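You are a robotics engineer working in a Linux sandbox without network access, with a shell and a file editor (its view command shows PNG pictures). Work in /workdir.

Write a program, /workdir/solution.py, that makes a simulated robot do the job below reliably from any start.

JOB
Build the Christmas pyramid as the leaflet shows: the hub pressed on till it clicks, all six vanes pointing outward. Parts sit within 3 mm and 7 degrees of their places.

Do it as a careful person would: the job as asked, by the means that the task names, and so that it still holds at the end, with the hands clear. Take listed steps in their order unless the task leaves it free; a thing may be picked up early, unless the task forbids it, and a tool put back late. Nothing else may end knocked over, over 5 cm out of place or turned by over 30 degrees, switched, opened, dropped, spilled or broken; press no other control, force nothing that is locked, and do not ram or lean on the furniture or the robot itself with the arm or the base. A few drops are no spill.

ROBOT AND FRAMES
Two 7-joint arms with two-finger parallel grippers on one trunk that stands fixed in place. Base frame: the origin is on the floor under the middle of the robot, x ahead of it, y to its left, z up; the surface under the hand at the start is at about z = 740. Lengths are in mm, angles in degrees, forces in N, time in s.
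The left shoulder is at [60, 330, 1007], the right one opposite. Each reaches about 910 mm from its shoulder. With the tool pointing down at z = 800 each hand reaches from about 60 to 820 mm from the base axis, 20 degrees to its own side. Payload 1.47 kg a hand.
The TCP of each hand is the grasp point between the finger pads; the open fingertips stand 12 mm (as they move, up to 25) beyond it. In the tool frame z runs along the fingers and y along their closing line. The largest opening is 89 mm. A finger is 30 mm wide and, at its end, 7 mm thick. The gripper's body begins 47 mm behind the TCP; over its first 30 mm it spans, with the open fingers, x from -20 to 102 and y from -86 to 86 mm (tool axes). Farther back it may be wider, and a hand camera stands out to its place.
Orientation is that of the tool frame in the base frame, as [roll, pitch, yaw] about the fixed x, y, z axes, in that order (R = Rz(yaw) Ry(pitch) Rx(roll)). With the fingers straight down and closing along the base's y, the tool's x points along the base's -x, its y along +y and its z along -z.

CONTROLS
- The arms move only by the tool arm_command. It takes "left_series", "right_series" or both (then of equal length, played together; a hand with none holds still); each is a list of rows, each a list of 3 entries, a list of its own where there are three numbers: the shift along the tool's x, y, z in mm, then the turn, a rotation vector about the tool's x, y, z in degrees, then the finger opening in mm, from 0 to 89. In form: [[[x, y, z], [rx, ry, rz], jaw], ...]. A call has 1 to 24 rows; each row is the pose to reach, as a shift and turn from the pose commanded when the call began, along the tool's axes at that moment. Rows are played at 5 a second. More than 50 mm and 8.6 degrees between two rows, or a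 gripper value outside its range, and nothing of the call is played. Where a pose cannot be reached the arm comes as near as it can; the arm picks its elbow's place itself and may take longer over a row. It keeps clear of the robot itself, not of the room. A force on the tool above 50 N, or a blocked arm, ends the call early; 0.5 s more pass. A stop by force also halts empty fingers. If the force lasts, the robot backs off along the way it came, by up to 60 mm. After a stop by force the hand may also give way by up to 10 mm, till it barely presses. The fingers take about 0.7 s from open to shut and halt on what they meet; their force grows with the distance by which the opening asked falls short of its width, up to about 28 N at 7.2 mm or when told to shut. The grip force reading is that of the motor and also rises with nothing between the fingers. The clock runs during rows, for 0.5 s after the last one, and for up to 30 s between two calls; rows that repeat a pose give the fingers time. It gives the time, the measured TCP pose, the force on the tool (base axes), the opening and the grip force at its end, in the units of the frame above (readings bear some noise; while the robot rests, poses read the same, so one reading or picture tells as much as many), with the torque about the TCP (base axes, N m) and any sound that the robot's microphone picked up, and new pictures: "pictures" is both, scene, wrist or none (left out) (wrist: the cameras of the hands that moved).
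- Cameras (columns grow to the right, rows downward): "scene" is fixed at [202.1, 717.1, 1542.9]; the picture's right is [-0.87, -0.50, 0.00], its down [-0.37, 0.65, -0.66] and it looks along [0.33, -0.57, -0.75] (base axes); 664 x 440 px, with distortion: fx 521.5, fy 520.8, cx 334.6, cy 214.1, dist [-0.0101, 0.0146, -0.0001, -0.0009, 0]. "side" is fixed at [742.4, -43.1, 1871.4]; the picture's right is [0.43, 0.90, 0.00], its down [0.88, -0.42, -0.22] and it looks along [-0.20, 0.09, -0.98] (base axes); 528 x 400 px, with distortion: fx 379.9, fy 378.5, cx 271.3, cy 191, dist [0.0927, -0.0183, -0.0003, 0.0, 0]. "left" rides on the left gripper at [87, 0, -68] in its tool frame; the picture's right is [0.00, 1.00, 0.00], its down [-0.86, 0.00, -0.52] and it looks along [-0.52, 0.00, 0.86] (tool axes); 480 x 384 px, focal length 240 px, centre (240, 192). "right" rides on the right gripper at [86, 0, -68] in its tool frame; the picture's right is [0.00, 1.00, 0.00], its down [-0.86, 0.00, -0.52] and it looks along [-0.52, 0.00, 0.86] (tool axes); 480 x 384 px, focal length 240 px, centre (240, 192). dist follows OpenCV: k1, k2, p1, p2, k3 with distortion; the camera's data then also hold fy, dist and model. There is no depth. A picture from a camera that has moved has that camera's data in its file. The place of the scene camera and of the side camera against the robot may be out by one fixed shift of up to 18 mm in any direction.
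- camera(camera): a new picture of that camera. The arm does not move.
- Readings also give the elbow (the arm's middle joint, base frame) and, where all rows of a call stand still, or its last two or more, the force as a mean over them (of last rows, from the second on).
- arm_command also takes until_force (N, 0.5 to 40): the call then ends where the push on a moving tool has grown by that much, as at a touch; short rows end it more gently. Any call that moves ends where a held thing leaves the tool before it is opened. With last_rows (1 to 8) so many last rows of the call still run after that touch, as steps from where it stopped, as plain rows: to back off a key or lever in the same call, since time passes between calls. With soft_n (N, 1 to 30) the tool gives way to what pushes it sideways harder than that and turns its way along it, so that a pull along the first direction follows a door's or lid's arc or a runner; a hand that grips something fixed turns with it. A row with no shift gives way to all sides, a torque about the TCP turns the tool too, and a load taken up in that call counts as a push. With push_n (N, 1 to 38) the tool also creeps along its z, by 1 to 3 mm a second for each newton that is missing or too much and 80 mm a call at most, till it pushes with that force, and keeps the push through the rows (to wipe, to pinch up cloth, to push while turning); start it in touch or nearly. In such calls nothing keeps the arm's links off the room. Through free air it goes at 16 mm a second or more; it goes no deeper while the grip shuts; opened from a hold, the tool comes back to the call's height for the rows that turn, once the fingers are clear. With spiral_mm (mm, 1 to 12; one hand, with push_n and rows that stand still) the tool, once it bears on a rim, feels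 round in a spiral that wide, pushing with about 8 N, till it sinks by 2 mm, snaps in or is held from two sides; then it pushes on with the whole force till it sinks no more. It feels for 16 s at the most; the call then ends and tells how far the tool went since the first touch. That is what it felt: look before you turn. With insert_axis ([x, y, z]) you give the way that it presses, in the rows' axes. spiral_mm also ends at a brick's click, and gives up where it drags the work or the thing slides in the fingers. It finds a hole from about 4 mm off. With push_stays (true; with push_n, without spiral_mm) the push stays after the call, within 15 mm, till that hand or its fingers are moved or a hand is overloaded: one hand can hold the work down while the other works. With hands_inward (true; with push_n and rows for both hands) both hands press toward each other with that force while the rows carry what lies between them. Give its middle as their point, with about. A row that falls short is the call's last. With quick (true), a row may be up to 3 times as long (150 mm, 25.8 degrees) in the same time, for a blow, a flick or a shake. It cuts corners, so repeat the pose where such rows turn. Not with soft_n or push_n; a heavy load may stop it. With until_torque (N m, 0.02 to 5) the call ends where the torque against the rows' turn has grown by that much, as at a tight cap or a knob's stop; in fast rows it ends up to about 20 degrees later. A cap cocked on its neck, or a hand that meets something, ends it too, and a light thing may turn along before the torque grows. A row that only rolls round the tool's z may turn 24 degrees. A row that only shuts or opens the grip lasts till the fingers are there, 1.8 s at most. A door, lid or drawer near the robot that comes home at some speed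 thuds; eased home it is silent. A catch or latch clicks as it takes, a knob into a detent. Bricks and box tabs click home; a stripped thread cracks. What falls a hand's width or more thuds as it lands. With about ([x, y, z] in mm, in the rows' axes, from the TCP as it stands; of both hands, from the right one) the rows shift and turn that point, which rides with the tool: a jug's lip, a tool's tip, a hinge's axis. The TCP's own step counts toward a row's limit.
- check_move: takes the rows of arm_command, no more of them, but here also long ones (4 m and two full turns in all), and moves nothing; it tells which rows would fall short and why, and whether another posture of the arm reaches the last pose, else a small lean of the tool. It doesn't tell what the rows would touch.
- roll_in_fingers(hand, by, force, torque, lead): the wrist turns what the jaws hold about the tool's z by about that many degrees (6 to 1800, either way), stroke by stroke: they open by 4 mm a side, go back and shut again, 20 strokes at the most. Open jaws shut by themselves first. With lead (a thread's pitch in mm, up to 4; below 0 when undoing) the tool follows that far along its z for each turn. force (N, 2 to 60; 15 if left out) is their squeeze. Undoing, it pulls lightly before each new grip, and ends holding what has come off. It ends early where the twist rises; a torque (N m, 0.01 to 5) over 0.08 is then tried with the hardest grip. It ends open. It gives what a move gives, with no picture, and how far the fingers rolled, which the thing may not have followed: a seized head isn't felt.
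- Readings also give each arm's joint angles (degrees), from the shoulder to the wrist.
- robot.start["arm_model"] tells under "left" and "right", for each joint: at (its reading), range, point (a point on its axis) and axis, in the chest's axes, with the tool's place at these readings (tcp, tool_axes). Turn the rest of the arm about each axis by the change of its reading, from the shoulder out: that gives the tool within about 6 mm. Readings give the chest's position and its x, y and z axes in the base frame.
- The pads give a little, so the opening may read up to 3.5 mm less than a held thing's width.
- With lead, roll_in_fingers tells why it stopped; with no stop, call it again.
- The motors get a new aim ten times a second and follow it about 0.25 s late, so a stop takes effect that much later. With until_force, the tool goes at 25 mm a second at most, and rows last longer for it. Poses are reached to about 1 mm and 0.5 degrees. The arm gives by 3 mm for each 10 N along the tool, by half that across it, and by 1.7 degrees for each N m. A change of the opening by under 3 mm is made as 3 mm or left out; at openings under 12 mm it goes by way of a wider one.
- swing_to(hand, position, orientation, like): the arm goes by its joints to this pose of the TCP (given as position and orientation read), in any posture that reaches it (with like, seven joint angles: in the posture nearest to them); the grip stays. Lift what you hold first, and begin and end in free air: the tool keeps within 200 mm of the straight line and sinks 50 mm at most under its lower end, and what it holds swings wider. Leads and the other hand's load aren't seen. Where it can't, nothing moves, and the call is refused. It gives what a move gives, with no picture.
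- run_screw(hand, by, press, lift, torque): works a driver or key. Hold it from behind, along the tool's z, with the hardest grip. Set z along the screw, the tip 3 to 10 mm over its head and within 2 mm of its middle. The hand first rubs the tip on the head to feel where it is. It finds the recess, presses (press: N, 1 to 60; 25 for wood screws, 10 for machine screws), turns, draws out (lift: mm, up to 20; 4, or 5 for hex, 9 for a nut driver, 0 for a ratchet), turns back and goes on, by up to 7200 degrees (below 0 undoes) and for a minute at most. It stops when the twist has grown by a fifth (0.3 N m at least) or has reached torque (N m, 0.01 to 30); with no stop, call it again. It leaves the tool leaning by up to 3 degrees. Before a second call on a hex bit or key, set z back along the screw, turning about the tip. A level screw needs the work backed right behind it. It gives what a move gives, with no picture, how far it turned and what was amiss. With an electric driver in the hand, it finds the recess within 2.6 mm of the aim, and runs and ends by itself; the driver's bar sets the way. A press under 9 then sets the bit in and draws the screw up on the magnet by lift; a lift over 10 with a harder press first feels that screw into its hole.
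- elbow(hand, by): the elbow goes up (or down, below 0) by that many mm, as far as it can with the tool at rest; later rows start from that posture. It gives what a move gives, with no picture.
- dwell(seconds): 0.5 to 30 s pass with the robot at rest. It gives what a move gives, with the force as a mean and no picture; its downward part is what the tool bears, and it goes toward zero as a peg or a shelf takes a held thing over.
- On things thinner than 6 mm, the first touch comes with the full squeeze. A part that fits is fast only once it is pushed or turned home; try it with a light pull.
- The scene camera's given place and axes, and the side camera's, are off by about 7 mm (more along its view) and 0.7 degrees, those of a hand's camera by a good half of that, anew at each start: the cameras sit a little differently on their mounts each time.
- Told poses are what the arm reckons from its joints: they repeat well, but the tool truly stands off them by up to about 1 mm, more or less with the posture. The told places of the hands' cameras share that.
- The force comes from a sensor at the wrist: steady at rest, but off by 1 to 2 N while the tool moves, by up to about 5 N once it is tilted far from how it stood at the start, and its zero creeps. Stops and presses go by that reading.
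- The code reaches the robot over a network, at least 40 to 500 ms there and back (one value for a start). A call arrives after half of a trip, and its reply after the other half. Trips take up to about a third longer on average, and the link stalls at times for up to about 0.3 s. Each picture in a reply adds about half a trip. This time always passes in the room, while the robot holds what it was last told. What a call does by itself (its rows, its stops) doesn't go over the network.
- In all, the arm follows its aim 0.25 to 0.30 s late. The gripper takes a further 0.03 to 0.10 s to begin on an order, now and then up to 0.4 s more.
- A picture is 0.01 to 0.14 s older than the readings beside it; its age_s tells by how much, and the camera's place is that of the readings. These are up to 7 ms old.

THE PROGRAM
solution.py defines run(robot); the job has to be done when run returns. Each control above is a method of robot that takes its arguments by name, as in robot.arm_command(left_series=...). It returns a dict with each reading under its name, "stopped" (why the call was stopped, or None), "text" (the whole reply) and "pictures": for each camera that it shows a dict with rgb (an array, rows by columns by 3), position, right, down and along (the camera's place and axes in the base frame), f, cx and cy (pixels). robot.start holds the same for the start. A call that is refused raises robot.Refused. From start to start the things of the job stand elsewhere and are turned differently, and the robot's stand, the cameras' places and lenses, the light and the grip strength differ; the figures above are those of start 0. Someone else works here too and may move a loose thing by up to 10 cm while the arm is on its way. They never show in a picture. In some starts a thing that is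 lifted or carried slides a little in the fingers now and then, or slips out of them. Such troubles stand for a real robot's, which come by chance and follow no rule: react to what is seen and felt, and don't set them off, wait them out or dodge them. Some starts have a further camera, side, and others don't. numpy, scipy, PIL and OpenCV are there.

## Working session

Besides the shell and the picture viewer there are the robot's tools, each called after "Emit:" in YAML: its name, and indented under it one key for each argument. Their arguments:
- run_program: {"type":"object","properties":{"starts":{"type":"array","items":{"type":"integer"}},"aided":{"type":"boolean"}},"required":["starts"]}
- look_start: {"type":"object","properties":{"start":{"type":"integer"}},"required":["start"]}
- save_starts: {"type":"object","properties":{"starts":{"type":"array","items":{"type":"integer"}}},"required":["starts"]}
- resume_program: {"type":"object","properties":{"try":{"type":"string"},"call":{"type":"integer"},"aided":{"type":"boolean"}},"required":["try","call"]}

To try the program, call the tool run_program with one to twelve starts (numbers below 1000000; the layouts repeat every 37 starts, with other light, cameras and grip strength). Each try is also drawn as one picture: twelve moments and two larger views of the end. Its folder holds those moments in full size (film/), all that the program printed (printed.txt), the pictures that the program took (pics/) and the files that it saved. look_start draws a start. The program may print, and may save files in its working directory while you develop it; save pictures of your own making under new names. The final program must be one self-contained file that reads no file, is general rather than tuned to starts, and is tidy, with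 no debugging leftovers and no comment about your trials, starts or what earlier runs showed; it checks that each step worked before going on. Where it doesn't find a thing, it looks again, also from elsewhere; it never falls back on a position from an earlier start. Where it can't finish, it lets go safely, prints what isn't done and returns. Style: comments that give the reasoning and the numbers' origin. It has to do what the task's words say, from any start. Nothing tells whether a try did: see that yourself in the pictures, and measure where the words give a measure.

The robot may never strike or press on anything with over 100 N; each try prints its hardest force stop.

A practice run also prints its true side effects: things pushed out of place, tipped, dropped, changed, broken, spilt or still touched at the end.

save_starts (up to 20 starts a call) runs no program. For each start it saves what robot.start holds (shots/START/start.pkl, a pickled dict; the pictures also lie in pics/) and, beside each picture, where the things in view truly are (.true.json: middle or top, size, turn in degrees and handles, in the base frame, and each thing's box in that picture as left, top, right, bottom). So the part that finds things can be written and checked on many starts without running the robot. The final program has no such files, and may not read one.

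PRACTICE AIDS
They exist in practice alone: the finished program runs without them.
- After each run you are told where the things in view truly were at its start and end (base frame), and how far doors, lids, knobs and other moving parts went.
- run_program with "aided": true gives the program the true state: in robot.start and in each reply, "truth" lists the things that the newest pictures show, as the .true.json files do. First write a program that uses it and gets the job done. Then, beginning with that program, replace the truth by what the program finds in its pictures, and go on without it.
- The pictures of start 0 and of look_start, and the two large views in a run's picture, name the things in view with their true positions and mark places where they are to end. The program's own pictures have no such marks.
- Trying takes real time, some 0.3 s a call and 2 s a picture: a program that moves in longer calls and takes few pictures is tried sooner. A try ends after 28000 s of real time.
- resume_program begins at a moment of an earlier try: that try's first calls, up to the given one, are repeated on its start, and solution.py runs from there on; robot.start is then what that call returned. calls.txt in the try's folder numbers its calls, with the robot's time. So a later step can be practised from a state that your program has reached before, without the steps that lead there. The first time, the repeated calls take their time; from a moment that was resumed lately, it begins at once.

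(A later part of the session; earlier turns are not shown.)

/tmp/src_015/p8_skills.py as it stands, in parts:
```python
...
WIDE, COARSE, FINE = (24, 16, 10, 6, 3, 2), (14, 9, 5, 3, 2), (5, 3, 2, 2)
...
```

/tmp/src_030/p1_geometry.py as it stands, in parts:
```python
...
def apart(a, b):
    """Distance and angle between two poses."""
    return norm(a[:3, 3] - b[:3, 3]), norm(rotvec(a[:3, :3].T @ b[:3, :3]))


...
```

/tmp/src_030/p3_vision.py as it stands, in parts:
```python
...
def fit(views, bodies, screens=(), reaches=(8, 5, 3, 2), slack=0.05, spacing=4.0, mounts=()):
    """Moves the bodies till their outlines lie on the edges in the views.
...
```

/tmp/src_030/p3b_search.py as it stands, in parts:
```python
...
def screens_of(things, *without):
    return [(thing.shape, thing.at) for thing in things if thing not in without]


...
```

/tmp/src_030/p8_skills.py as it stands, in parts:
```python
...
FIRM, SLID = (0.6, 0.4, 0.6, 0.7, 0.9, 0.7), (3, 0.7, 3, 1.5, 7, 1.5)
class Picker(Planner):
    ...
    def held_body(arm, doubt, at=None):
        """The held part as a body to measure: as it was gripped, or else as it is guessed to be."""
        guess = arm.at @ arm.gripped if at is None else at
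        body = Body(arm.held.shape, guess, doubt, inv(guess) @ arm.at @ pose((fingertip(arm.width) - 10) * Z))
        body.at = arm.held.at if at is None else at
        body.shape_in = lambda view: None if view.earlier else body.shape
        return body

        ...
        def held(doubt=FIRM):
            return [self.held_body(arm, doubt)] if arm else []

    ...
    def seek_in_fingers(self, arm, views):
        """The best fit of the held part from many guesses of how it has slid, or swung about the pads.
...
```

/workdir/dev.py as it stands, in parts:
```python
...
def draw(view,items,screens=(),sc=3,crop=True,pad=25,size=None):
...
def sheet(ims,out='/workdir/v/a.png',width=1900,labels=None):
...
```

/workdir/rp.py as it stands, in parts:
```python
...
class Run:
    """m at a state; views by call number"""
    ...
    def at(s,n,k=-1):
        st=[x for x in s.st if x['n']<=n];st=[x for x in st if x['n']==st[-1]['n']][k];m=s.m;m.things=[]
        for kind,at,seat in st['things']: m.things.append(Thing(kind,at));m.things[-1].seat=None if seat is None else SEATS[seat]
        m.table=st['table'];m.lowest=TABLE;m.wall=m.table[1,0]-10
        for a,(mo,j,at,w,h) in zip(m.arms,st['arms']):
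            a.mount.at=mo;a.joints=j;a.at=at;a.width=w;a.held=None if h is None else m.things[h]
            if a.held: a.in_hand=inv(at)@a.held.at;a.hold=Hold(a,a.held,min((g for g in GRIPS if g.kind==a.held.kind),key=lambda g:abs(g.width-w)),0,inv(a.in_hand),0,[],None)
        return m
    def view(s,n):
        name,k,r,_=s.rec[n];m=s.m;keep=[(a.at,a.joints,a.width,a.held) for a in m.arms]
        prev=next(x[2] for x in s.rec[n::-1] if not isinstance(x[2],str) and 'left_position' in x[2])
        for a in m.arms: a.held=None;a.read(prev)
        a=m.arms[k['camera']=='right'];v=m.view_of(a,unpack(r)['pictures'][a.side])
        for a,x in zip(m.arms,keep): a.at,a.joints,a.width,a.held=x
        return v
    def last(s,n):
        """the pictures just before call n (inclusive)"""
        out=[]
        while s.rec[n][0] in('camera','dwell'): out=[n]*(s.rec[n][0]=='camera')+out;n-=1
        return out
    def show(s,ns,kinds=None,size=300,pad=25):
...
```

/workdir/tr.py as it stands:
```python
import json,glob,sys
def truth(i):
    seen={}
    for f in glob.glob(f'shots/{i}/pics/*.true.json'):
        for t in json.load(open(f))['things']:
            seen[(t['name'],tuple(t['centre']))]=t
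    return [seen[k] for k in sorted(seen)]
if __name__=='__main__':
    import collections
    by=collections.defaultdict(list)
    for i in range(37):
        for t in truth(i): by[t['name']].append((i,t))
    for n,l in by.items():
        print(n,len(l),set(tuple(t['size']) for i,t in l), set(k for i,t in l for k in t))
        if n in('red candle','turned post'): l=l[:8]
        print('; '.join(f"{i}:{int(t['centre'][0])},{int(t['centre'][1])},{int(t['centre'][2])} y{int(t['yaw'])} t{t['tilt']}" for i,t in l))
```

Emit:
run_program:
  starts: [184,159,160,161,162,163,164,165,166,167,168,169]

```text
start 184: the program ran to its end; ended at 1830 s after 1132 calls; force stops 0; side effects: none; picture: runs/030_start184/film.png
truly, at the start (base frame, mm): pyramid base middle [461.0, -74.0, 760.0], turned 88.0 degrees; platter spindle middle [530.0, 150.0, 838.0], turned -87.0 degrees; little fir middle [389.0, 286.0, 770.0], turned -74.0 degrees; little fir middle [572.0, 332.0, 770.0], turned -140.0 degrees; little fir middle [237.0, 192.0, 770.0], turned 153.0 degrees; turned post middle [443.0, 146.0, 822.0], turned -87.0 degrees; turned post middle [446.0, 86.0, 822.0], turned -87.0 degrees; red bridge bar middle [244.0, -33.0, 748.0], turned -84.0 degrees; red candle middle [330.0, 201.0, 781.0], turned -87.0 degrees; red candle middle [333.0, 141.0, 781.0], turned -87.0 degrees; red candle middle [336.0, 81.0, 781.0], turned -87.0 degrees; red candle middle [385.0, 203.0, 781.0], turned -87.0 degrees; wooden vane middle [362.0, -216.0, 749.0], turned 169.0 degrees; wooden vane middle [544.0, -228.0, 749.0], turned -34.0 degrees; wooden vane middle [267.0, -383.0, 749.0], turned -145.0 degrees; wooden vane middle [266.0, -463.0, 749.0],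 turned 33.0 degrees
truly, at the end (base frame, mm): pyramid base middle [461.0, -74.0, 760.0], turned 88.0 degrees; platter spindle middle [461.0, -74.0, 839.0], turned -152.0 degrees; little fir middle [445.0, -45.0, 801.0], turned -141.0 degrees; little fir middle [444.0, -102.0, 801.0], turned 52.0 degrees; little fir middle [494.0, -75.0, 801.0], turned 112.0 degrees; turned post middle [458.0, -148.0, 824.0], turned -168.0 degrees; turned post middle [464.0, 0.0, 824.0], turned -100.0 degrees; red bridge bar middle [461.0, -74.0, 892.0], turned -92.0 degrees; red candle middle [394.0, -136.0, 802.0], turned -106.0 degrees; red candle middle [399.0, -8.0, 802.0], turned 53.0 degrees; red candle middle [527.0, -13.0, 802.0], turned -43.0 degrees; red candle middle [522.0, -140.0, 802.0], turned -72.0 degrees; wooden vane middle [410.0, -41.0, 956.0], turned 147.0 degrees; wooden vane middle [407.0, -102.0, 956.0], turned -153.0 degrees; wooden vane middle [458.0, -135.0, 956.0], turned -93.0 degrees; wooden vane middle [513.0, -107.0, 956.0], turned -33.0 degrees
The pyramid is built.

start 159: the program ran to its end; ended at 1670 s after 1176 calls; force stops 0; side effects: none; picture: runs/030_start159/film.png
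truly, at the start (base frame, mm): pyramid base middle [530.0, 46.0, 760.0], turned -90.0 degrees; platter spindle middle [579.0, 449.0, 833.0], turned -36.0 degrees; little fir middle [396.0, 185.0, 770.0], turned 3.0 degrees; little fir middle [307.0, 379.0, 770.0], turned -14.0 degrees; little fir middle [279.0, 299.0, 751.0], turned -95.0 degrees; turned post middle [485.0, 335.0, 822.0], turned -98.0 degrees; turned post middle [477.0, 276.0, 822.0], turned -98.0 degrees; red bridge bar middle [329.0, 10.0, 748.0], turned 80.0 degrees; red candle middle [384.0, 409.0, 781.0], turned -98.0 degrees; red candle middle [376.0, 350.0, 781.0], turned -98.0 degrees; red candle middle [368.0, 290.0, 781.0], turned -98.0 degrees; red candle middle [439.0, 402.0, 781.0], turned -98.0 degrees; wooden vane middle [428.0, -109.0, 759.0], turned 36.0 degrees; wooden vane middle [605.0, 192.0, 749.0], turned 4.0 degrees; wooden vane middle [618.0, -95.0, 749.0], turned -30.0 degrees; wooden vane middle [353.0, -340.0, 749.0], turned -54.0 degrees
truly, at the end (base frame, mm): pyramid base middle [530.0, 46.0, 760.0], turned -90.0 degrees; platter spindle middle [530.0, 46.0, 839.0], turned -54.0 degrees; little fir middle [560.0, 32.0, 801.0], turned -45.0 degrees; little fir middle [504.0, 27.0, 801.0], turned -28.0 degrees; little fir middle [527.0, 78.0, 801.0], turned 14.0 degrees; turned post middle [531.0, -28.0, 824.0], turned -133.0 degrees; turned post middle [530.0, 120.0, 824.0], turned -100.0 degrees; red bridge bar middle [531.0, 47.0, 892.0], turned 90.0 degrees; red candle middle [466.0, -19.0, 802.0], turned 125.0 degrees; red candle middle [466.0, 109.0, 802.0], turned 145.0 degrees; red candle middle [594.0, -18.0, 802.0], turned 74.0 degrees; red candle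 middle [593.0, 110.0, 802.0], turned -110.0 degrees; wooden vane middle [592.0, 49.0, 956.0], turned 3.0 degrees; wooden vane middle [504.0, -9.0, 956.0], turned -117.0 degrees; wooden vane middle [470.0, 43.0, 956.0], turned -177.0 degrees; wooden vane middle [559.0, 100.0, 956.0], turned 63.0 degrees
Trying again: the vane has slid in the fingers.
Trying again: the vane is not in its seat.
The pyramid is built.

start 160: the program ran to its end; ended at 1812 s after 1064 calls; force stops 0; side effects: none; picture: runs/030_start160/film.png
truly, at the start (base frame, mm): pyramid base middle [552.0, 125.0, 760.0], turned 3.0 degrees; platter spindle middle [660.0, 360.0, 838.0], turned -90.0 degrees; little fir middle [610.0, 502.0, 770.0], turned 36.0 degrees; little fir middle [705.0, 68.0, 770.0], turned -91.0 degrees; little fir middle [589.0, 247.0, 770.0], turned 91.0 degrees; turned post middle [573.0, 360.0, 822.0], turned -90.0 degrees; turned post middle [573.0, 300.0, 822.0], turned -90.0 degrees; red bridge bar middle [418.0, 157.0, 748.0], turned -93.0 degrees; red candle middle [463.0, 420.0, 781.0], turned -90.0 degrees; red candle middle [463.0, 360.0, 781.0], turned -90.0 degrees; red candle middle [463.0, 300.0, 781.0], turned -90.0 degrees; red candle middle [518.0, 420.0, 781.0], turned -90.0 degrees; wooden vane middle [847.0, -178.0, 749.0], turned -103.0 degrees; wooden vane middle [595.0, -19.0, 749.0], turned -46.0 degrees; wooden vane middle [711.0, -53.0, 760.0], turned -166.0 degrees; wooden vane middle [553.0, -237.0, 768.0], turned -90.0 degrees
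truly, at the end (base frame, mm): pyramid base middle [552.0, 125.0, 760.0], turned 3.0 degrees; platter spindle middle [552.0, 125.0, 839.0], turned -111.0 degrees; little fir middle [522.0, 137.0, 801.0], turned -130.0 degrees; little fir middle [557.0, 92.0, 801.0], turned -31.0 degrees; little fir middle [578.0, 146.0, 801.0], turned -177.0 degrees; turned post middle [478.0, 122.0, 824.0], turned -105.0 degrees; turned post middle [626.0, 129.0, 824.0], turned -130.0 degrees; red bridge bar middle [553.0, 125.0, 892.0], turned 3.0 degrees; red candle middle [491.0, 59.0, 802.0], turned 171.0 degrees; red candle middle [485.0, 186.0, 802.0], turned -5.0 degrees; red candle middle [612.0, 192.0, 802.0], turned -30.0 degrees; red candle middle [619.0, 65.0, 802.0], turned 159.0 degrees; wooden vane middle [515.0, 172.0, 956.0], turned 128.0 degrees; wooden vane middle [492.0, 116.0, 956.0], turned -172.0 degrees; wooden vane middle [530.0, 67.0, 956.0], turned -112.0 degrees; wooden vane middle [591.0, 76.0, 955.0], turned -52.0 degrees
The pyramid is built.

start 161: the program ran to its end; ended at 1692 s after 1062 calls; force stops 0; side effects: none; picture: runs/030_start161/film.png
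truly, at the start (base frame, mm): pyramid base middle [565.0, -132.0, 760.0], turned -87.0 degrees; platter spindle middle [528.0, 302.0, 833.0], turned -100.0 degrees; little fir middle [466.0, 33.0, 770.0], turned -52.0 degrees; little fir middle [336.0, 67.0, 770.0], turned -13.0 degrees; little fir middle [569.0, 21.0, 770.0], turned -137.0 degrees; turned post middle [523.0, 160.0, 822.0], turned -90.0 degrees; turned post middle [523.0, 100.0, 822.0], turned -90.0 degrees; red bridge bar middle [391.0, -65.0, 748.0], turned -87.0 degrees; red candle middle [413.0, 220.0, 781.0], turned -90.0 degrees; red candle middle [413.0, 160.0, 781.0], turned -90.0 degrees; red candle middle [413.0, 100.0, 781.0], turned -90.0 degrees; red candle middle [468.0, 220.0, 781.0], turned -90.0 degrees; wooden vane middle [450.0, -378.0, 749.0], turned -87.0 degrees; wooden vane middle [699.0, -334.0, 750.0], turned 84.0 degrees; wooden vane middle [551.0, -518.0, 760.0], turned 72.0 degrees; wooden vane middle [593.0, -295.0, 760.0], turned -121.0 degrees
truly, at the end (base frame, mm): pyramid base middle [565.0, -132.0, 760.0], turned -87.0 degrees; platter spindle middle [565.0, -132.0, 839.0], turned 95.0 degrees; little fir middle [546.0, -105.0, 801.0], turned 113.0 degrees; little fir middle [551.0, -162.0, 801.0], turned -172.0 degrees; little fir middle [598.0, -129.0, 801.0], turned -148.0 degrees; turned post middle [562.0, -58.0, 824.0], turned -120.0 degrees; turned post middle [569.0, -207.0, 824.0], turned -143.0 degrees; red bridge bar middle [566.0, -132.0, 892.0], turned -87.0 degrees; red candle middle [504.0, -199.0, 802.0], turned 154.0 degrees; red candle middle [626.0, -65.0, 802.0], turned 176.0 degrees; red candle middle [632.0, -193.0, 802.0], turned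 -176.0 degrees; red candle middle [498.0, -72.0, 802.0], turned -127.0 degrees; wooden vane middle [510.0, -159.0, 956.0], turned -154.0 degrees; wooden vane middle [561.0, -193.0, 956.0], turned -94.0 degrees; wooden vane middle [620.0, -106.0, 956.0], turned 26.0 degrees; wooden vane middle [616.0, -166.0, 956.0], turned -34.0 degrees
The pyramid is built.

start 162: the program ran to its end; ended at 1569 s after 1064 calls; force stops 0; side effects: none; picture: runs/030_start162/film.png
truly, at the start (base frame, mm): pyramid base middle [531.0, 39.0, 760.0], turned -89.0 degrees; platter spindle middle [623.0, 230.0, 833.0], turned 176.0 degrees; little fir middle [696.0, 36.0, 770.0], turned -138.0 degrees; little fir middle [522.0, 193.0, 770.0], turned -124.0 degrees; little fir middle [735.0, 217.0, 770.0], turned 36.0 degrees; turned post middle [539.0, 326.0, 822.0], turned -90.0 degrees; turned post middle [539.0, 266.0, 822.0], turned -90.0 degrees; red bridge bar middle [328.0, 98.0, 748.0], turned 95.0 degrees; red candle middle [429.0, 386.0, 781.0], turned -90.0 degrees; red candle middle [429.0, 326.0, 781.0], turned -90.0 degrees; red candle middle [429.0, 266.0, 781.0], turned -90.0 degrees; red candle middle [484.0, 386.0, 781.0], turned -90.0 degrees; wooden vane middle [690.0, -294.0, 750.0], turned 61.0 degrees; wooden vane middle [384.0, 71.0, 749.0], turned 76.0 degrees; wooden vane middle [678.0, -114.0, 760.0], turned 151.0 degrees; wooden vane middle [389.0, -245.0, 749.0], turned 165.0 degrees
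truly, at the end (base frame, mm): pyramid base middle [531.0, 39.0, 760.0], turned -89.0 degrees; platter spindle middle [531.0, 39.0, 839.0], turned -146.0 degrees; little fir middle [513.0, 66.0, 801.0], turned -167.0 degrees; little fir middle [564.0, 41.0, 801.0], turned -80.0 degrees; little fir middle [516.0, 10.0, 801.0], turned 68.0 degrees; turned post middle [530.0, 113.0, 824.0], turned -91.0 degrees; turned post middle [532.0, -34.0, 824.0], turned -116.0 degrees; red bridge bar middle [531.0, 40.0, 892.0], turned 90.0 degrees; red candle middle [466.0, 102.0, 802.0], turned 108.0 degrees; red candle middle [468.0, -26.0, 802.0], turned 128.0 degrees; red candle middle [595.0, -24.0, 802.0], turned 74.0 degrees; red candle middle [594.0, 104.0, 802.0], turned -143.0 degrees; wooden vane middle [584.0, 9.0, 956.0], turned -29.0 degrees; wooden vane middle [477.0, 69.0, 956.0], turned 151.0 degrees; wooden vane middle [530.0, 100.0, 956.0], turned 91.0 degrees; wooden vane middle [531.0, -22.0, 956.0], turned -89.0 degrees
The pyramid is built.

start 163: the program ran to its end; ended at 1519 s after 1101 calls; force stops 0; side effects: none; picture: runs/030_start163/film.png
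truly, at the start (base frame, mm): pyramid base middle [673.0, 74.0, 760.0], turned -91.0 degrees; platter spindle middle [749.0, 376.0, 833.0], turned -150.0 degrees; little fir middle [439.0, 146.0, 770.0], turned 100.0 degrees; little fir middle [768.0, 206.0, 770.0], turned 121.0 degrees; little fir middle [552.0, 179.0, 770.0], turned 80.0 degrees; turned post middle [604.0, 331.0, 822.0], turned -91.0 degrees; turned post middle [602.0, 271.0, 822.0], turned -91.0 degrees; red bridge bar middle [492.0, 14.0, 748.0], turned -46.0 degrees; red candle middle [495.0, 393.0, 781.0], turned -91.0 degrees; red candle middle [494.0, 333.0, 781.0], turned -91.0 degrees; red candle middle [492.0, 273.0, 781.0], turned -91.0 degrees; red candle middle [550.0, 392.0, 781.0], turned -91.0 degrees; wooden vane middle [612.0, -116.0, 760.0], turned -117.0 degrees; wooden vane middle [475.0, -273.0, 749.0], turned -70.0 degrees; wooden vane middle [800.0, -100.0, 749.0], turned -84.0 degrees; wooden vane middle [878.0, -292.0, 749.0], turned -162.0 degrees
truly, at the end (base frame, mm): pyramid base middle [673.0, 74.0, 760.0], turned -91.0 degrees; platter spindle middle [673.0, 74.0, 839.0], turned -151.0 degrees; little fir middle [706.0, 74.0, 801.0], turned -139.0 degrees; little fir middle [657.0, 103.0, 801.0], turned 76.0 degrees; little fir middle [656.0, 46.0, 801.0], turned -27.0 degrees; turned post middle [673.0, 0.0, 824.0], turned 179.0 degrees; turned post middle [674.0, 148.0, 824.0], turned -116.0 degrees; red bridge bar middle [673.0, 74.0, 892.0], turned -90.0 degrees; red candle middle [608.0, 11.0, 802.0], turned -159.0 degrees; red candle middle [737.0, 10.0, 802.0], turned -66.0 degrees; red candle middle [738.0, 137.0, 802.0], turned 75.0 degrees;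 red candle middle [610.0, 139.0, 802.0], turned -112.0 degrees; wooden vane middle [725.0, 42.0, 956.0], turned -32.0 degrees; wooden vane middle [676.0, 136.0, 956.0], turned 88.0 degrees; wooden vane middle [621.0, 107.0, 956.0], turned 148.0 degrees; wooden vane middle [619.0, 46.0, 956.0], turned -152.0 degrees
The pyramid is built.

start 164: the program ran to its end; ended at 1778 s after 1232 calls; force stops 0; side effects: none; picture: runs/030_start164/film.png
truly, at the start (base frame, mm): pyramid base middle [648.0, -58.0, 760.0], turned -86.0 degrees; platter spindle middle [670.0, 369.0, 833.0], turned 133.0 degrees; little fir middle [520.0, 54.0, 751.0], turned -177.0 degrees; little fir middle [553.0, 394.0, 770.0], turned 114.0 degrees; little fir middle [688.0, 79.0, 770.0], turned -86.0 degrees; turned post middle [619.0, 199.0, 822.0], turned -89.0 degrees; turned post middle [621.0, 139.0, 822.0], turned -89.0 degrees; red bridge bar middle [461.0, -3.0, 748.0], turned -83.0 degrees; red candle middle [508.0, 257.0, 781.0], turned -89.0 degrees; red candle middle [509.0, 197.0, 781.0], turned -89.0 degrees; red candle middle [511.0, 137.0, 781.0], turned -89.0 degrees; red candle middle [563.0, 258.0, 781.0], turned -89.0 degrees; wooden vane middle [635.0, -216.0, 749.0], turned -37.0 degrees; wooden vane middle [485.0, -367.0, 749.0], turned 162.0 degrees; wooden vane middle [810.0, 39.0, 749.0], turned 89.0 degrees; wooden vane middle [581.0, -504.0, 759.0], turned 110.0 degrees
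truly, at the end (base frame, mm): pyramid base middle [648.0, -58.0, 760.0], turned -86.0 degrees; platter spindle middle [649.0, -58.0, 839.0], turned 96.0 degrees; little fir middle [629.0, -31.0, 801.0], turned 113.0 degrees; little fir middle [635.0, -88.0, 801.0], turned -110.0 degrees; little fir middle [681.0, -54.0, 801.0], turned -12.0 degrees; turned post middle [643.0, 16.0, 824.0], turned -102.0 degrees; turned post middle [654.0, -132.0, 824.0], turned -127.0 degrees; red bridge bar middle [649.0, -58.0, 892.0], turned 94.0 degrees; red candle middle [708.0, 11.0, 802.0], turned -82.0 degrees; red candle middle [590.0, -127.0, 802.0], turned -91.0 degrees; red candle middle [717.0, -117.0, 802.0], turned -2.0 degrees; red candle middle [580.0, 1.0, 802.0], turned 101.0 degrees; wooden vane middle [598.0, -92.0, 956.0], turned -146.0 degrees; wooden vane middle [700.0, -24.0, 956.0], turned 34.0 degrees; wooden vane middle [653.0, -119.0, 956.0], turned -86.0 degrees; wooden vane middle [704.0, -85.0, 956.0], turned -26.0 degrees
Trying again: the bar has slipped out of the fingers.
Trying again: the bar has slid in the fingers.
Trying again: the bar could not be brought to a seat as it was held.
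The pyramid is built.

start 165: the program ran to its end; ended at 1535 s after 1101 calls; force stops 0; side effects: none; picture: runs/030_start165/film.png
truly, at the start (base frame, mm): pyramid base middle [639.0, -103.0, 760.0], turned -92.0 degrees; platter spindle middle [774.0, 213.0, 833.0], turned 117.0 degrees; little fir middle [642.0, 364.0, 770.0], turned 114.0 degrees; little fir middle [702.0, 336.0, 770.0], turned 15.0 degrees; little fir middle [785.0, 63.0, 770.0], turned 15.0 degrees; turned post middle [619.0, 166.0, 822.0], turned -91.0 degrees; turned post middle [617.0, 106.0, 822.0], turned -91.0 degrees; red bridge bar middle [442.0, -69.0, 748.0], turned -109.0 degrees; red candle middle [510.0, 228.0, 781.0], turned -91.0 degrees; red candle middle [509.0, 168.0, 781.0], turned -91.0 degrees; red candle middle [507.0, 108.0, 781.0], turned -91.0 degrees; red candle middle [565.0, 227.0, 781.0], turned -91.0 degrees; wooden vane middle [625.0, -353.0, 768.0], turned -86.0 degrees; wooden vane middle [690.0, -349.0, 768.0], turned -86.0 degrees; wooden vane middle [815.0, -453.0, 749.0], turned -107.0 degrees; wooden vane middle [557.0, -488.0, 749.0], turned -94.0 degrees
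truly, at the end (base frame, mm): pyramid base middle [639.0, -103.0, 760.0], turned -92.0 degrees; platter spindle middle [639.0, -103.0, 839.0], turned 86.0 degrees; little fir middle [625.0, -73.0, 801.0], turned -143.0 degrees; little fir middle [621.0, -130.0, 801.0], turned 15.0 degrees; little fir middle [672.0, -105.0, 801.0], turned 98.0 degrees; turned post middle [637.0, -177.0, 824.0], turned -48.0 degrees; turned post middle [641.0, -29.0, 824.0], turned -28.0 degrees; red bridge bar middle [640.0, -102.0, 892.0], turned -92.0 degrees; red candle middle [705.0, -41.0, 802.0], turned -72.0 degrees; red candle middle [577.0, -37.0, 802.0], turned 84.0 degrees; red candle middle [701.0, -168.0, 802.0], turned 30.0 degrees; red candle middle [574.0, -165.0, 802.0], turned 95.0 degrees; wooden vane middle [644.0, -41.0, 956.0], turned 86.0 degrees; wooden vane middle [691.0, -136.0, 956.0], turned -34.0 degrees; wooden vane middle [585.0, -129.0, 956.0], turned -154.0 degrees; wooden vane middle [589.0, -68.0, 956.0], turned 146.0 degrees
The pyramid is built.

start 166: the program ran to its end; ended at 1734 s after 1131 calls; force stops 0; side effects: none; picture: runs/030_start166/film.png
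truly, at the start (base frame, mm): pyramid base middle [678.0, 76.0, 760.0], turned 109.0 degrees; platter spindle middle [772.0, 274.0, 833.0], turned -171.0 degrees; little fir middle [577.0, 452.0, 770.0], turned 102.0 degrees; little fir middle [445.0, 431.0, 770.0], turned -35.0 degrees; little fir middle [443.0, 175.0, 770.0], turned 146.0 degrees; turned post middle [623.0, 310.0, 822.0], turned -90.0 degrees; turned post middle [623.0, 250.0, 822.0], turned -90.0 degrees; red bridge bar middle [493.0, 2.0, 748.0], turned -69.0 degrees; red candle middle [513.0, 370.0, 781.0], turned -90.0 degrees; red candle middle [513.0, 310.0, 781.0], turned -90.0 degrees; red candle middle [513.0, 250.0, 781.0], turned -90.0 degrees; red candle middle [568.0, 370.0, 781.0], turned -90.0 degrees; wooden vane middle [612.0, -74.0, 749.0], turned -7.0 degrees; wooden vane middle [885.0, -247.0, 749.0], turned -44.0 degrees; wooden vane middle [783.0, -123.0, 749.0], turned -109.0 degrees; wooden vane middle [525.0, -291.0, 750.0], turned -83.0 degrees
truly, at the end (base frame, mm): pyramid base middle [649.0, 84.0, 760.0], turned 115.0 degrees; platter spindle middle [649.0, 84.0, 839.0], turned -123.0 degrees; little fir middle [679.0, 98.0, 801.0], turned -130.0 degrees; little fir middle [622.0, 102.0, 801.0], turned 82.0 degrees; little fir middle [647.0, 51.0, 801.0], turned 91.0 degrees; turned post middle [618.0, 151.0, 824.0], turned -107.0 degrees; turned post middle [680.0, 16.0, 824.0], turned -102.0 degrees; red bridge bar middle [650.0, 83.0, 892.0], turned -65.0 degrees; red candle middle [564.0, 115.0, 802.0], turned -161.0 degrees; red candle middle [734.0, 52.0, 802.0], turned -22.0 degrees; red candle middle [617.0, -1.0, 802.0], turned 148.0 degrees; red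 candle middle [681.0, 169.0, 802.0], turned -98.0 degrees; wooden vane middle [677.0, 29.0, 956.0], turned -63.0 degrees; wooden vane middle [616.0, 32.0, 956.0], turned -123.0 degrees; wooden vane middle [588.0, 86.0, 956.0], turned 177.0 degrees; wooden vane middle [621.0, 138.0, 956.0], turned 117.0 degrees
Trying again: the vane has slid in the fingers.
The pyramid is built.

start 167: the program ran to its end; ended at 1523 s after 1093 calls; force stops 0; side effects: none; picture: runs/030_start167/film.png
truly, at the start (base frame, mm): pyramid base middle [669.0, -7.0, 760.0], turned -2.0 degrees; platter spindle middle [669.0, 228.0, 838.0], turned -87.0 degrees; little fir middle [514.0, 41.0, 770.0], turned 25.0 degrees; little fir middle [546.0, 355.0, 770.0], turned 58.0 degrees; little fir middle [767.0, 153.0, 770.0], turned -153.0 degrees; turned post middle [582.0, 223.0, 822.0], turned -87.0 degrees; turned post middle [585.0, 163.0, 822.0], turned -87.0 degrees; red bridge bar middle [474.0, -96.0, 748.0], turned 109.0 degrees; red candle middle [469.0, 277.0, 781.0], turned -87.0 degrees; red candle middle [472.0, 217.0, 781.0], turned -87.0 degrees; red candle middle [475.0, 157.0, 781.0], turned -87.0 degrees; red candle middle [524.0, 280.0, 781.0], turned -87.0 degrees; wooden vane middle [603.0, -257.0, 768.0], turned -90.0 degrees; wooden vane middle [775.0, -410.0, 760.0], turned 157.0 degrees; wooden vane middle [727.0, -166.0, 760.0], turned -100.0 degrees; wooden vane middle [529.0, -340.0, 749.0], turned -72.0 degrees
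truly, at the end (base frame, mm): pyramid base middle [669.0, -7.0, 760.0], turned -2.0 degrees; platter spindle middle [670.0, -7.0, 839.0], turned -124.0 degrees; little fir middle [699.0, 7.0, 801.0], turned -170.0 degrees; little fir middle [642.0, 12.0, 801.0], turned -174.0 degrees; little fir middle [667.0, -39.0, 801.0], turned -153.0 degrees; turned post middle [595.0, -4.0, 824.0], turned -110.0 degrees; turned post middle [744.0, -9.0, 824.0], turned -58.0 degrees; red bridge bar middle [670.0, -7.0, 892.0], turned -2.0 degrees; red candle middle [603.0, -68.0, 802.0], turned 16.0 degrees; red candle middle [608.0, 60.0, 802.0], turned 126.0 degrees; red candle middle [731.0, -73.0, 802.0], turned -46.0 degrees; red candle middle [735.0, 55.0, 802.0], turned 154.0 degrees; wooden vane middle [731.0, -15.0, 956.0], turned -7.0 degrees; wooden vane middle [633.0, -57.0, 956.0], turned -127.0 degrees; wooden vane middle [707.0, 41.0, 956.0], turned 53.0 degrees; wooden vane middle [646.0, 48.0, 956.0], turned 113.0 degrees
Trying again: the right arm was stopped on its way: stopped (right hand): the held thing left the tool; the commanded pose is now the measured one.
The pyramid is built.

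start 168: the program ran to its end; ended at 1958 s after 1009 calls; force stops 0; side effects: none; picture: runs/030_start168/film.png
truly, at the start (base frame, mm): pyramid base middle [469.0, 47.0, 760.0], turned -90.0 degrees; platter spindle middle [559.0, 324.0, 838.0], turned -88.0 degrees; little fir middle [660.0, 275.0, 770.0], turned 62.0 degrees; little fir middle [580.0, 184.0, 770.0], turned -79.0 degrees; little fir middle [358.0, 473.0, 770.0], turned 38.0 degrees; turned post middle [472.0, 321.0, 822.0], turned -88.0 degrees; turned post middle [475.0, 261.0, 822.0], turned -88.0 degrees; red bridge bar middle [298.0, 74.0, 748.0], turned -69.0 degrees; red candle middle [360.0, 376.0, 781.0], turned -88.0 degrees; red candle middle [362.0, 316.0, 781.0], turned -88.0 degrees; red candle middle [365.0, 256.0, 781.0], turned -88.0 degrees; red candle middle [415.0, 379.0, 781.0], turned -88.0 degrees; wooden vane middle [662.0, -262.0, 749.0], turned 10.0 degrees; wooden vane middle [630.0, -118.0, 749.0], turned -68.0 degrees; wooden vane middle [468.0, -132.0, 760.0], turned -85.0 degrees; wooden vane middle [371.0, -334.0, 749.0], turned -62.0 degrees
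truly, at the end (base frame, mm): pyramid base middle [469.0, 47.0, 760.0], turned -90.0 degrees; platter spindle middle [469.0, 46.0, 839.0], turned -149.0 degrees; little fir middle [453.0, 18.0, 801.0], turned 71.0 degrees; little fir middle [502.0, 47.0, 801.0], turned -21.0 degrees; little fir middle [452.0, 75.0, 801.0], turned 122.0 degrees; turned post middle [469.0, -27.0, 824.0], turned -122.0 degrees; turned post middle [469.0, 121.0, 824.0], turned -131.0 degrees; red bridge bar middle [469.0, 46.0, 892.0], turned -90.0 degrees; red candle middle [405.0, 111.0, 802.0], turned 92.0 degrees; red candle middle [533.0, 111.0, 802.0], turned -54.0 degrees; red candle middle [533.0, -17.0, 802.0], turned 148.0 degrees; red candle middle [405.0, -17.0, 802.0], turned 125.0 degrees; wooden vane middle [416.0, 16.0, 956.0], turned -150.0 degrees; wooden vane middle [416.0, 77.0, 956.0], turned 150.0 degrees; wooden vane middle [522.0, 15.0, 956.0], turned -30.0 degrees; wooden vane middle [470.0, 107.0, 956.0], turned 90.0 degrees
The pyramid is built.

start 169: the program ran to its end; ended at 1582 s after 1056 calls; force stops 0; side effects: none; picture: runs/030_start169/film.png
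truly, at the start (base frame, mm): pyramid base middle [588.0, 0.0, 760.0], turned -90.0 degrees; platter spindle middle [714.0, 177.0, 833.0], turned -80.0 degrees; little fir middle [493.0, 421.0, 770.0], turned 15.0 degrees; little fir middle [571.0, 402.0, 770.0], turned -90.0 degrees; little fir middle [383.0, 318.0, 770.0], turned 121.0 degrees; turned post middle [573.0, 265.0, 822.0], turned -86.0 degrees; turned post middle [577.0, 205.0, 822.0], turned -86.0 degrees; red bridge bar middle [428.0, 62.0, 748.0], turned 65.0 degrees; red candle middle [460.0, 318.0, 781.0], turned -86.0 degrees; red candle middle [464.0, 258.0, 781.0], turned -86.0 degrees; red candle middle [467.0, 198.0, 781.0], turned -86.0 degrees; red candle middle [515.0, 321.0, 781.0], turned -86.0 degrees; wooden vane middle [423.0, -75.0, 749.0], turned 27.0 degrees; wooden vane middle [399.0, -297.0, 749.0], turned -71.0 degrees; wooden vane middle [786.0, -216.0, 749.0], turned -104.0 degrees; wooden vane middle [595.0, -407.0, 760.0], turned 38.0 degrees
truly, at the end (base frame, mm): pyramid base middle [588.0, 0.0, 760.0], turned -90.0 degrees; platter spindle middle [588.0, 0.0, 839.0], turned -29.0 degrees; little fir middle [571.0, 28.0, 801.0], turned 82.0 degrees; little fir middle [621.0, 1.0, 801.0], turned -124.0 degrees; little fir middle [573.0, -29.0, 801.0], turned 68.0 degrees; turned post middle [588.0, 74.0, 824.0], turned -112.0 degrees; turned post middle [588.0, -74.0, 824.0], turned -91.0 degrees; red bridge bar middle [589.0, -1.0, 892.0], turned 90.0 degrees; red candle middle [524.0, -64.0, 802.0], turned 119.0 degrees; red candle middle [524.0, 64.0, 802.0], turned 170.0 degrees; red candle middle [652.0, -64.0, 802.0], turned 85.0 degrees; red candle middle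 [652.0, 64.0, 802.0], turned 47.0 degrees; wooden vane middle [641.0, 31.0, 956.0], turned 31.0 degrees; wooden vane middle [589.0, -62.0, 956.0], turned -89.0 degrees; wooden vane middle [587.0, 61.0, 956.0], turned 91.0 degrees; wooden vane middle [642.0, -30.0, 956.0], turned -29.0 degrees
The pyramid is built.
```

```bash
cd /workdir; grep -l CRASH runs/030*/log.txt; grep -H "STRAYED" runs/030*/log.txt; grep -n "refind base\|drag\|nudge\|rescue\|MISHAP" runs/030_start166/log.txt | cut -c1-150; for s in 159 166; do echo == $s; grep -B12 -A14 MISHAP runs/030_start$s/log.txt | cut -c1-150 | head -60; done
```

```text
runs/030_start159/log.txt:374 STRAYED left [ -21. 77. 29. 54. 57. 118. -120.] [ 10. -3. -22. -1. 18. 9. -4.]
runs/030_start162/log.txt:374 STRAYED left [ -21. 78. 30. 54. 56. 116. -120.] [ 10. -3. -23. -1. 19. 10. -4.]
1:37 rescue vane rw9l130t44(1.1,1.6) False [ 783. -122. 751.]
144:434 drag [-35. 0. 0.] lw20l30t30(0.3,1.4)
147:445 dragged [-33. 0. 0.] [ 3.9 -1.3 0.1]
149:462 refind base 0.65 3576 [8.2 5.6]
268:761 MISHAP the vane has slid in the fingers
396:1129 refind base 0.53 3925 [0.4 0.1]
== 159
920 SLID 0.54 -> 0.87 [ 2.5 -0.3 -0.4 1.2 -0.9 0.9]
920 held merit 0.87 [ 2.5 -0.3 -0.4 1.2 -0.9 0.9] width 2.4
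920 deliver 2.6 rw2l170t42(0.0,0.0)=>lw9l0t0(0.2,0.9)
928 held merit 0.88 [-0.2 0.3 0.1 -0.9 -0.7 -0.7] width 2.4
932 taker sees 0.91 [-0.7 0.1 1.3 0.4 -0.3 0.2]
935 reach_in short 0.3 [0. 0.7 0.4]
936 pinch width 9.2 of 8.8 [0.1 0.7 0.3]
943 held merit 0.84 [-0.1 0.3 -0. 0.1 -0. 0.2] width 9.2
943 deliver 0.9 lw9l0t32(0.0,0.0)-lw9l0t0(0.0,0.9)
955 peeks 2
958 SLID 0.62 -> 0.79 [-1.6 0.5 -2. 0.4 0.2 -2.2]
958 work [0.95 0.79] slip [-1.6 0.5 -2. 0.4 0.2 -2.2] h 27.3
958 MISHAP the vane has slid in the fingers
962 held merit 0.79 [-0.1 -0. -0. 0.2 -0.2 -0.1] width 8.8
962 deliver 0.5 lw9l0t0(0.0,0.0)-lw9l0t14(0.0,0.5)
978 work [0.95 0.77] slip [-0.2 -0. 0. 0.2 -0.3 -0. ] h 32.1
978 line_up off [-1. 0.7 12.1] [ 0.2 0.1 -0. ]
982 work [0.95 0.8 ] slip [-0.1 -0.1 0. 0.2 -0.2 0. ] h 20.4
982 line_up off [ 0.6 -0.4 5.9] [-0.1 -0.3 0. ]
985 ! l touch
985 lower to -2.0 got 6.9 [-0.5 1. -0.1]
987 work [0.91 0.8 ] slip [-0.4 0. -0.2 0.1 -0.4 -0.1] h 7.5
989 lower to -4.0 got 1.1 [-1.9 0.5 6.6]
991 SLID 0.35 -> 0.78 [ 10.7 -0.3 0.9 -1.1 -35.2 2.1]
991 work [0.86 0.78] slip [ 10.7 -0.3 0.9 -1.1 -35.2 2.1] h 12.1
993 lower to -4.0 got -3.6 [-2.6 -1. 6.8]
995 SLID 0.13 -> 0.86 [ 2.5 0.2 2.3 0.5 -29.2 -0.2]
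995 work [0.55 0.86] slip [ 2.5 0.2 2.3 0.5 -29.2 -0.2] h 11.7
996 ! l None thud
999 seated merit 0.12 [ 0.3 -8.8 11.7] [-63.8 -10.5 15.5]
1007 rotor hub 0.74 3780 [1. 0.7]
1007 rotor spindle 0.86 795 [2.7 2.8]
1007 seated merit 0.13 [ 0.5 -9.5 11.1] [-63.8 -10.3 15.1]
1007 MISHAP the vane is not in its seat
1007 search ['vane'] [483.98 78.34 956.96]
1023 refind base 0.61 3204 [0.7 0.1]
1023 rotor hub 0.81 3276 [1. 0.5]
1023 rotor spindle 0.88 1406 [0.4 0.5]
1023 found; missing []
1023 vane t=1459 cpu 302 4.3 lw2l-20t48(1.4,2.0)-lw2l-20t57(1.4,0.9) [316. -68. 750.] tilt 96
1033 confirm vane merit 0.93 moved 1.6
1033 [0.92 0.79] [316.6 -68.5 751.1] tilt 95.4
1036 reach_in short 0.7 [-0.2 -0.1 0.5]
1037 pinch width 2.4 of 2.4 [-0.2 -0.2 0.6]
1041 held merit 0.90 [0. 0.2 0.6 0. 0.1 0.2] width 2.4
1041 deliver 0.9 lw2l-20t48(0.0,0.0)-lw2l-20t57(0.0,0.9)
1051 rotor hub 0.82 3923 [1.5 0.6]
1051 rotor spindle 0.84 1035 [0.9 0.5]
== 166
737 reach_in short 0.5 [-0.9 0.1 0.2]
738 pinch width 8.7 of 8.8 [-0.8 0.2 0.1]
742 held merit 0.90 [0.5 0.1 0.3 0.4 0. 0.1] width 8.7
742 deliver 1.5 rw9l-40t39(0.0,0.0)-rw9l-40t40(0.0,1.5)
746 rotor hub 0.92 578 [0.7 0.2]
746 rotor spindle 0.79 514 [2.7 1.1]
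746 host [0.92] [-0. -0. 0. -0. 0. -0.1] eye [ 92. 159. 151.]
748 refused right [ 11. 36. 6. 84. -4. 32. -15.] [ 16. 41. 14. 57. 28. 65. 110.]
756 work [0.95 0.87] slip [ 0.5 -0. 1.9 0.1 -5.2 -0. ] h 30.9
756 line_up off [ 0.5 6.3 10.9] [5.1 0.2 0.1]
761 SLID 0.37 -> 0.88 [ 3.2 -0. 6.5 0.4 -5.7 0.4]
761 work [0.96 0.88] slip [ 3.2 -0. 6.5 0.4 -5.7 0.4] h 15.1
761 MISHAP the vane has slid in the fingers
765 held merit 0.91 [ 0.2 0. -0.1 -0.1 0.4 -0.2] width 8.7
765 deliver 0.8 rw9l-40t34(0.0,0.0)-rw9l-40t35(0.0,0.8)
784 rotor hub 0.96 2150 [0.2 0.2]
784 rotor spindle 0.83 1631 [1.1 0.6]
784 host [0.96] [-0.2 -0. -0.1 0. 0.1 0. ] eye [ 92. 159. 150.]
790 work [0.95 0.88] slip [ 0.3 0. -0.2 -0.2 -0.2 -0.3] h 31.9
790 line_up off [ 0.7 1.1 11.9] [ 1. -0.1 -0.1]
795 work [0.97 0.89] slip [ 0. 0.1 -0.1 -0. 0.7 -0.1] h 19.7
795 line_up off [-0.4 -1.7 5.2] [-1.1 -0.2 -0.3]
798 lower to -2.0 got 0.3 [ 0.6 -0.5 3.5]
801 work [0.95 0.88] slip [ 0. 0. -0. -0.2 0.9 -0.3] h -0.0
806 seated merit 0.82 [ 0.1 -0.3 0.1] [-0.1 3.3 0.7]
806 vane t=1226 cpu 180 4.4 rw2l-180t39(1.3,0.4)=>lw9l0t0(0.2,1.0) [ 466. -299. 750.] tilt 87
810 confirm vane merit 0.89 moved 1.9
```

```bash
cd /workdir && sed -n '/    def both_views/,/    def check_seated/p' src/p8_skills.py
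```

```text
    def both_views(self, work):
        return [self.snap(work.arm)] + ([self.snap(self.other(work.arm))] if work.watched else [])

    def check_work(self, work, reaches=FINE, doubt=0.3):
        """Measures the held part together with what it goes into."""
        arm = work.arm
        self.check_fingers(arm)
        bodies = self.measure(self.both_views(work) + work.earlier, work.supports, reaches, arm, doubt)
        log('  work', np.round([merit(b) for b in bodies], 2),
            'slip', np.round(bodies[-1].strayed(), 1), 'h %.1f' % self.height(work))
        if not work.entered:
            self.check_supports(work.supports, bodies)
            distance, degrees = apart(inv(arm.in_hand), work.grasp)
            if distance > 6 or degrees > 7:
                raise Mishap(f'the {work.part.kind} has slid in the fingers')

    def target(self, work, height):
        """The part's pose at a height over its seat. The bar goes by the rod first, and then by the pegs."""
        goal = turned_like(work.part.kind, self.seat_pose(work.seat), work.part.at)
        if work.part.kind == 'bar':
            pegs = np.array([apply(post.at, 150 * Z) for post in self.built('post')])
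            middle = apply(self.built('spindle')[0].at, 186 * Z) if height > 30 else pegs.mean(0)
            goal = turned_like('bar', pose((*middle[:2], goal[2, 3])) @ turn(azimuth(pegs[0] - pegs[1]) * Z), work.part.at)
        return goal @ pose(height * Z)

    def height(self, work):
        return apply(inv(self.seat_pose(work.seat)), work.part.at[:3, 3])[2]

    def line_up(self, work, height, hop=0 * Z):
        """Brings the part, as it was last measured in the fingers, square over its seat."""
        goal = self.target(work, height)
        log('  line_up off', np.round(apply(inv(goal), work.part.at[:3, 3]), 1), np.round(rotvec(inv(goal) @ work.part.at), 1))
        work.arm.come_down(pose(hop) @ goal @ inv(work.arm.in_hand))

    def lower(self, work, height, force):
        """Lowers the part by feel, at 5 mm a second, to a height over its seat, and measures it there."""
        work.arm.shift((height - self.height(work)) * self.seat_pose(work.seat)[:3, 2], step=1.0, until_force=force)
        log('  lower to %.1f got %.1f' % (height, self.height(work)), np.round(work.arm.force, 1))
        if work.part.kind != 'bar':
            work.earlier = []  # the posts stand firm, but the rotor tips and turns at a touch
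        self.check_work(work)

    def thread(self, work, mouth, floor):
        """Gets the part into the mouth of its hole and on toward the floor, both given as heights over the seat."""
        arm, foot = work.arm, work.part.at[:3, 3]
        # The pads bear a twist of about 0.2 N m; the bar meets its pegs 74 mm from them.
        lever = POST_X if work.part.kind == 'bar' else norm((apply(arm.at, (fingertip(arm.width) - 10) * Z) - foot)[:2])
        force = float(np.clip(200 / max(lever, 1), TOUCH, 7))
        # One camera tells least about places along its own line of sight, so the first hops go that way.
        sight = turn(azimuth(foot - (arm.at @ arm.mount.at)[:3, 3]) * Z)
        self.line_up(work, mouth + 8)
        self.check_work(work)
        for hop in HOPS:
            self.line_up(work, mouth + 2.5, apply(sight, hop))
            work.rest_force = arm.force
            self.lower(work, floor, force)
            if self.height(work) < mouth - 3.5:
                return
            arm.shift(4 * Z, step=2)
        raise Mishap(f'the {work.part.kind} does not find its hole')

    def press(self, work, floor, force):
        """Gives way sideways, by the arm's 0.15 mm for each N, and then pushes on."""
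        work.arm.shift(0.15 * (work.arm.force - work.rest_force) * (1, 1, 0))
        self.lower(work, floor, force)

    @staticmethod
    def press_home(arm, most):
        """Pushes down by a few newtons at a time until a click is heard, and then takes the push off.

        It gives up after `most` mm. Tells whether it clicked, or has borne more than any click takes.
        """
        start, rest, push = arm.at, arm.force, 0.0
        for _ in range(30):
            log('   push %.1f' % (start - arm.at)[2, 3], np.round(arm.force - rest, 1))
            if arm.clicked or (start - arm.at)[2, 3] > most or push > 33:
                break
            arm.shift(-1.5 * Z, step=0.5)
            push = (arm.force - rest)[2]
        arm.shift(0.3 * max(push, 0) * Z, step=2)  # the arm gives 0.3 mm for each N
        return arm.clicked or push > 33

    def tamp(self, hub):
        """Where the hub has slid in the fingers rather than clicked, the fingertips press on its top."""
        hold = first_possible(self.picks(hub, grips=[KNOB]))
        if hold is None:
            raise Mishap('the top of the hub is out of reach')
        log('tamp', _sh(hold))
        self.close_in(hold, hub)
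        hold.arm.clicked = False
        hub.fast = self.press_home(hold.arm, 20)
        hold.arm.shift(BACK * hold.end.way_out, step=8)
        self.check_seated(hub, [self.snap(hold.arm)])

    def insert(self, work):
        """Brings the held part from over its hole into its seat."""
        kind, mouth = work.part.kind, work.seat.depth
        work.arm.clicked = False
        if kind == 'bar':
            self.thread(work, mouth, 29)
            if self.height(work) > 32:
                self.press(work, 29, 12)
            # The rod now goes where the bar takes it.
            mouth, work.supports = PEG_HEIGHT, [thing for thing in work.supports if thing.kind != 'spindle']
        self.thread(work, mouth, -2)
        work.entered = True
        if kind == 'hub':
            work.part.fast = self.press_home(work.arm, self.height(work) + 2.5)
            return
        for force in (12, 18):  # the other parts are loose fits, which only have to be helped past a rub
            if self.height(work) > 1.5:
                self.press(work, -4, force)

    def put_in(self, hold):
        """Measures the seat, carries the part there, inserts it, lets go, and checks that it sits."""
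        work = Work(hold, self.supports(hold.end.seat))
        arm, part, end, seat = work.arm, work.part, work.end, work.seat
        helper, planned = self.other(arm), self.seat_pose(seat)
        if seat.kind == 'bar' or self.failed:
            # The bar will hide the rod from its hand, and one view from the side leaves the rod's lean open.
            for view in self.look_round(planned[:3, 3] + seat.depth / 2 * Z, 2, (170, 230), (20, 35, 50), self.mouths(seat)):
                work.keep(view)
        view = self.post_watch(work)
        if view:
            if seat.host != 'base':
                self.refind_rotor([view, *work.earlier])
            bodies = self.measure([view, *work.earlier], work.supports, COARSE, doubt=0.6)
            log('  host', np.round([merit(b) for b in bodies], 2), np.round(bodies[0].strayed(), 1), 'eye', np.round(view.eye - end.at[:3, 3]))
            self.check_supports(work.supports, bodies)
            self.check_neighbours([view], planned[:3, 3])
            if apart(planned, self.seat_pose(seat))[0] > 8:
                return
        stood = helper.at
        self.travel(arm, end.postures[2], end.top)
        if apart(helper.at, stood)[0] > 5 or not view:
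            self.post_watch(work)
        self.peek(work)
        arm.move(self.target(work, seat.depth + HOVER + 12) @ inv(arm.in_hand), step=10)
        self.check_work(work, COARSE, 1.0)
        self.insert(work)
        part.seat = seat
        self.let_go(arm, hold.grip.release, end.way_out)
        self.check_seated(part, self.both_views(work))

    def check_seated(self, part, views):
```

```bash
cd /workdir && export OMP_NUM_THREADS=1 OPENBLAS_NUM_THREADS=1; cat > q36.py <<'E'
from rp import *
import sys
R=Run(sys.argv[1]);R.view(next(i for i in range(8,40) if R.rec[i][0]=='camera'))
ims,l=R.show([int(a) for a in sys.argv[2:]],size=300,pad=30)
sheet(ims,labels=l)
E
python q36.py 030_start159 958 978 982 987 991 995
```

```text
(no output)
```

View /workdir/v/a.png

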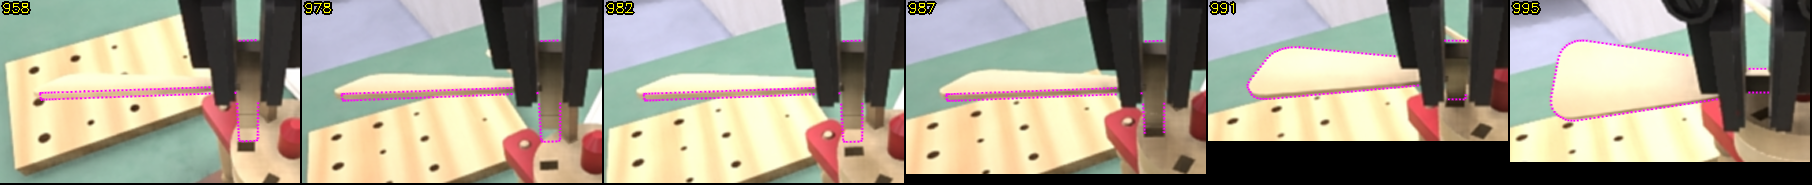

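```bash
cd /workdir && export OMP_NUM_THREADS=1 OPENBLAS_NUM_THREADS=1; cat > q37.py <<'E'
from rp import *
import sys,time
R=Run('030_start159');R.view(next(i for i in range(8,40) if R.rec[i][0]=='camera'))
ims=[];L=[]
for n in (943,958,962,978,982,987):
    m=R.at(n);a=next(a for a in m.arms if a.held);a.gripped=a.in_hand;vs=[R.view(c) for c in R.last(n)]
    b0=fit(vs,[m.held_body(a,FIRM)],screens_of(m.things,a.held),FINE,1.0,3)[0]
    t=time.time();b=m.seek_in_fingers(a,vs);b=fit(vs,[b],screens_of(m.things,a.held),FINE,1.0,3)[0]
    print(n,len(vs),'%.2f %.0f -> %.2f %.0f'%(b0.support,b0.length,b.support,b.length),np.round(apart(b0.at,b.at),1),'%.1fs'%(time.time()-t))
    for x in (b0,b): ims.append(draw(vs[0],[(a.held.shape,x.at)],screens_of(m.things,a.held),size=310,pad=15));L.append(n)
sheet(ims,labels=L)
E
python q37.py; sed -n '/    def back_off/,/    def recover/p' src/p8_skills.py
```

```text
943 2 0.88 608 -> 0.88 608 [0.1 0.2] 1.9s
958 1 0.88 347 -> 0.89 360 [2.5 0.7] 1.2s
962 1 0.86 349 -> 0.75 333 [5.  0.4] 1.1s
978 1 0.84 352 -> 0.91 350 [ 6.3 14.3] 1.2s
982 1 0.88 349 -> 0.96 352 [ 6.2 14. ] 1.2s
987 1 0.86 329 -> 0.55 321 [2.5 5.6] 1.2s
    def back_off(self, arm):
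        """Takes a hand out of a tight place: upward with a part, or else the roomiest way."""
        obstacles = self.obstacles()

        def gap(shift):
            tool = pose(shift) @ arm.at
            load = obstacles.load_gap(arm.held, tool @ arm.in_hand) if arm.held else ROOMY
            return min(obstacles.hand_gap(tool, arm.width), load)

        if gap(0 * Z) < 12:
            ways = [Z] if arm.held else [-arm.at[:3, 2], unit(Z - arm.at[:3, 2]), Z]
            arm.shift(BACK * max(ways, key=lambda way: sum(gap(way * far) for far in (5, 12, 25, BACK))), step=2, until_force=6)
            if arm.stopped and arm.held:
                # The part is caught, and pulling on would drag the work along.
                self.forget(arm.held)
                self.let_go(arm, arm.hold.grip.release, arm.hold.end.way_out)

    def recover(self):
```

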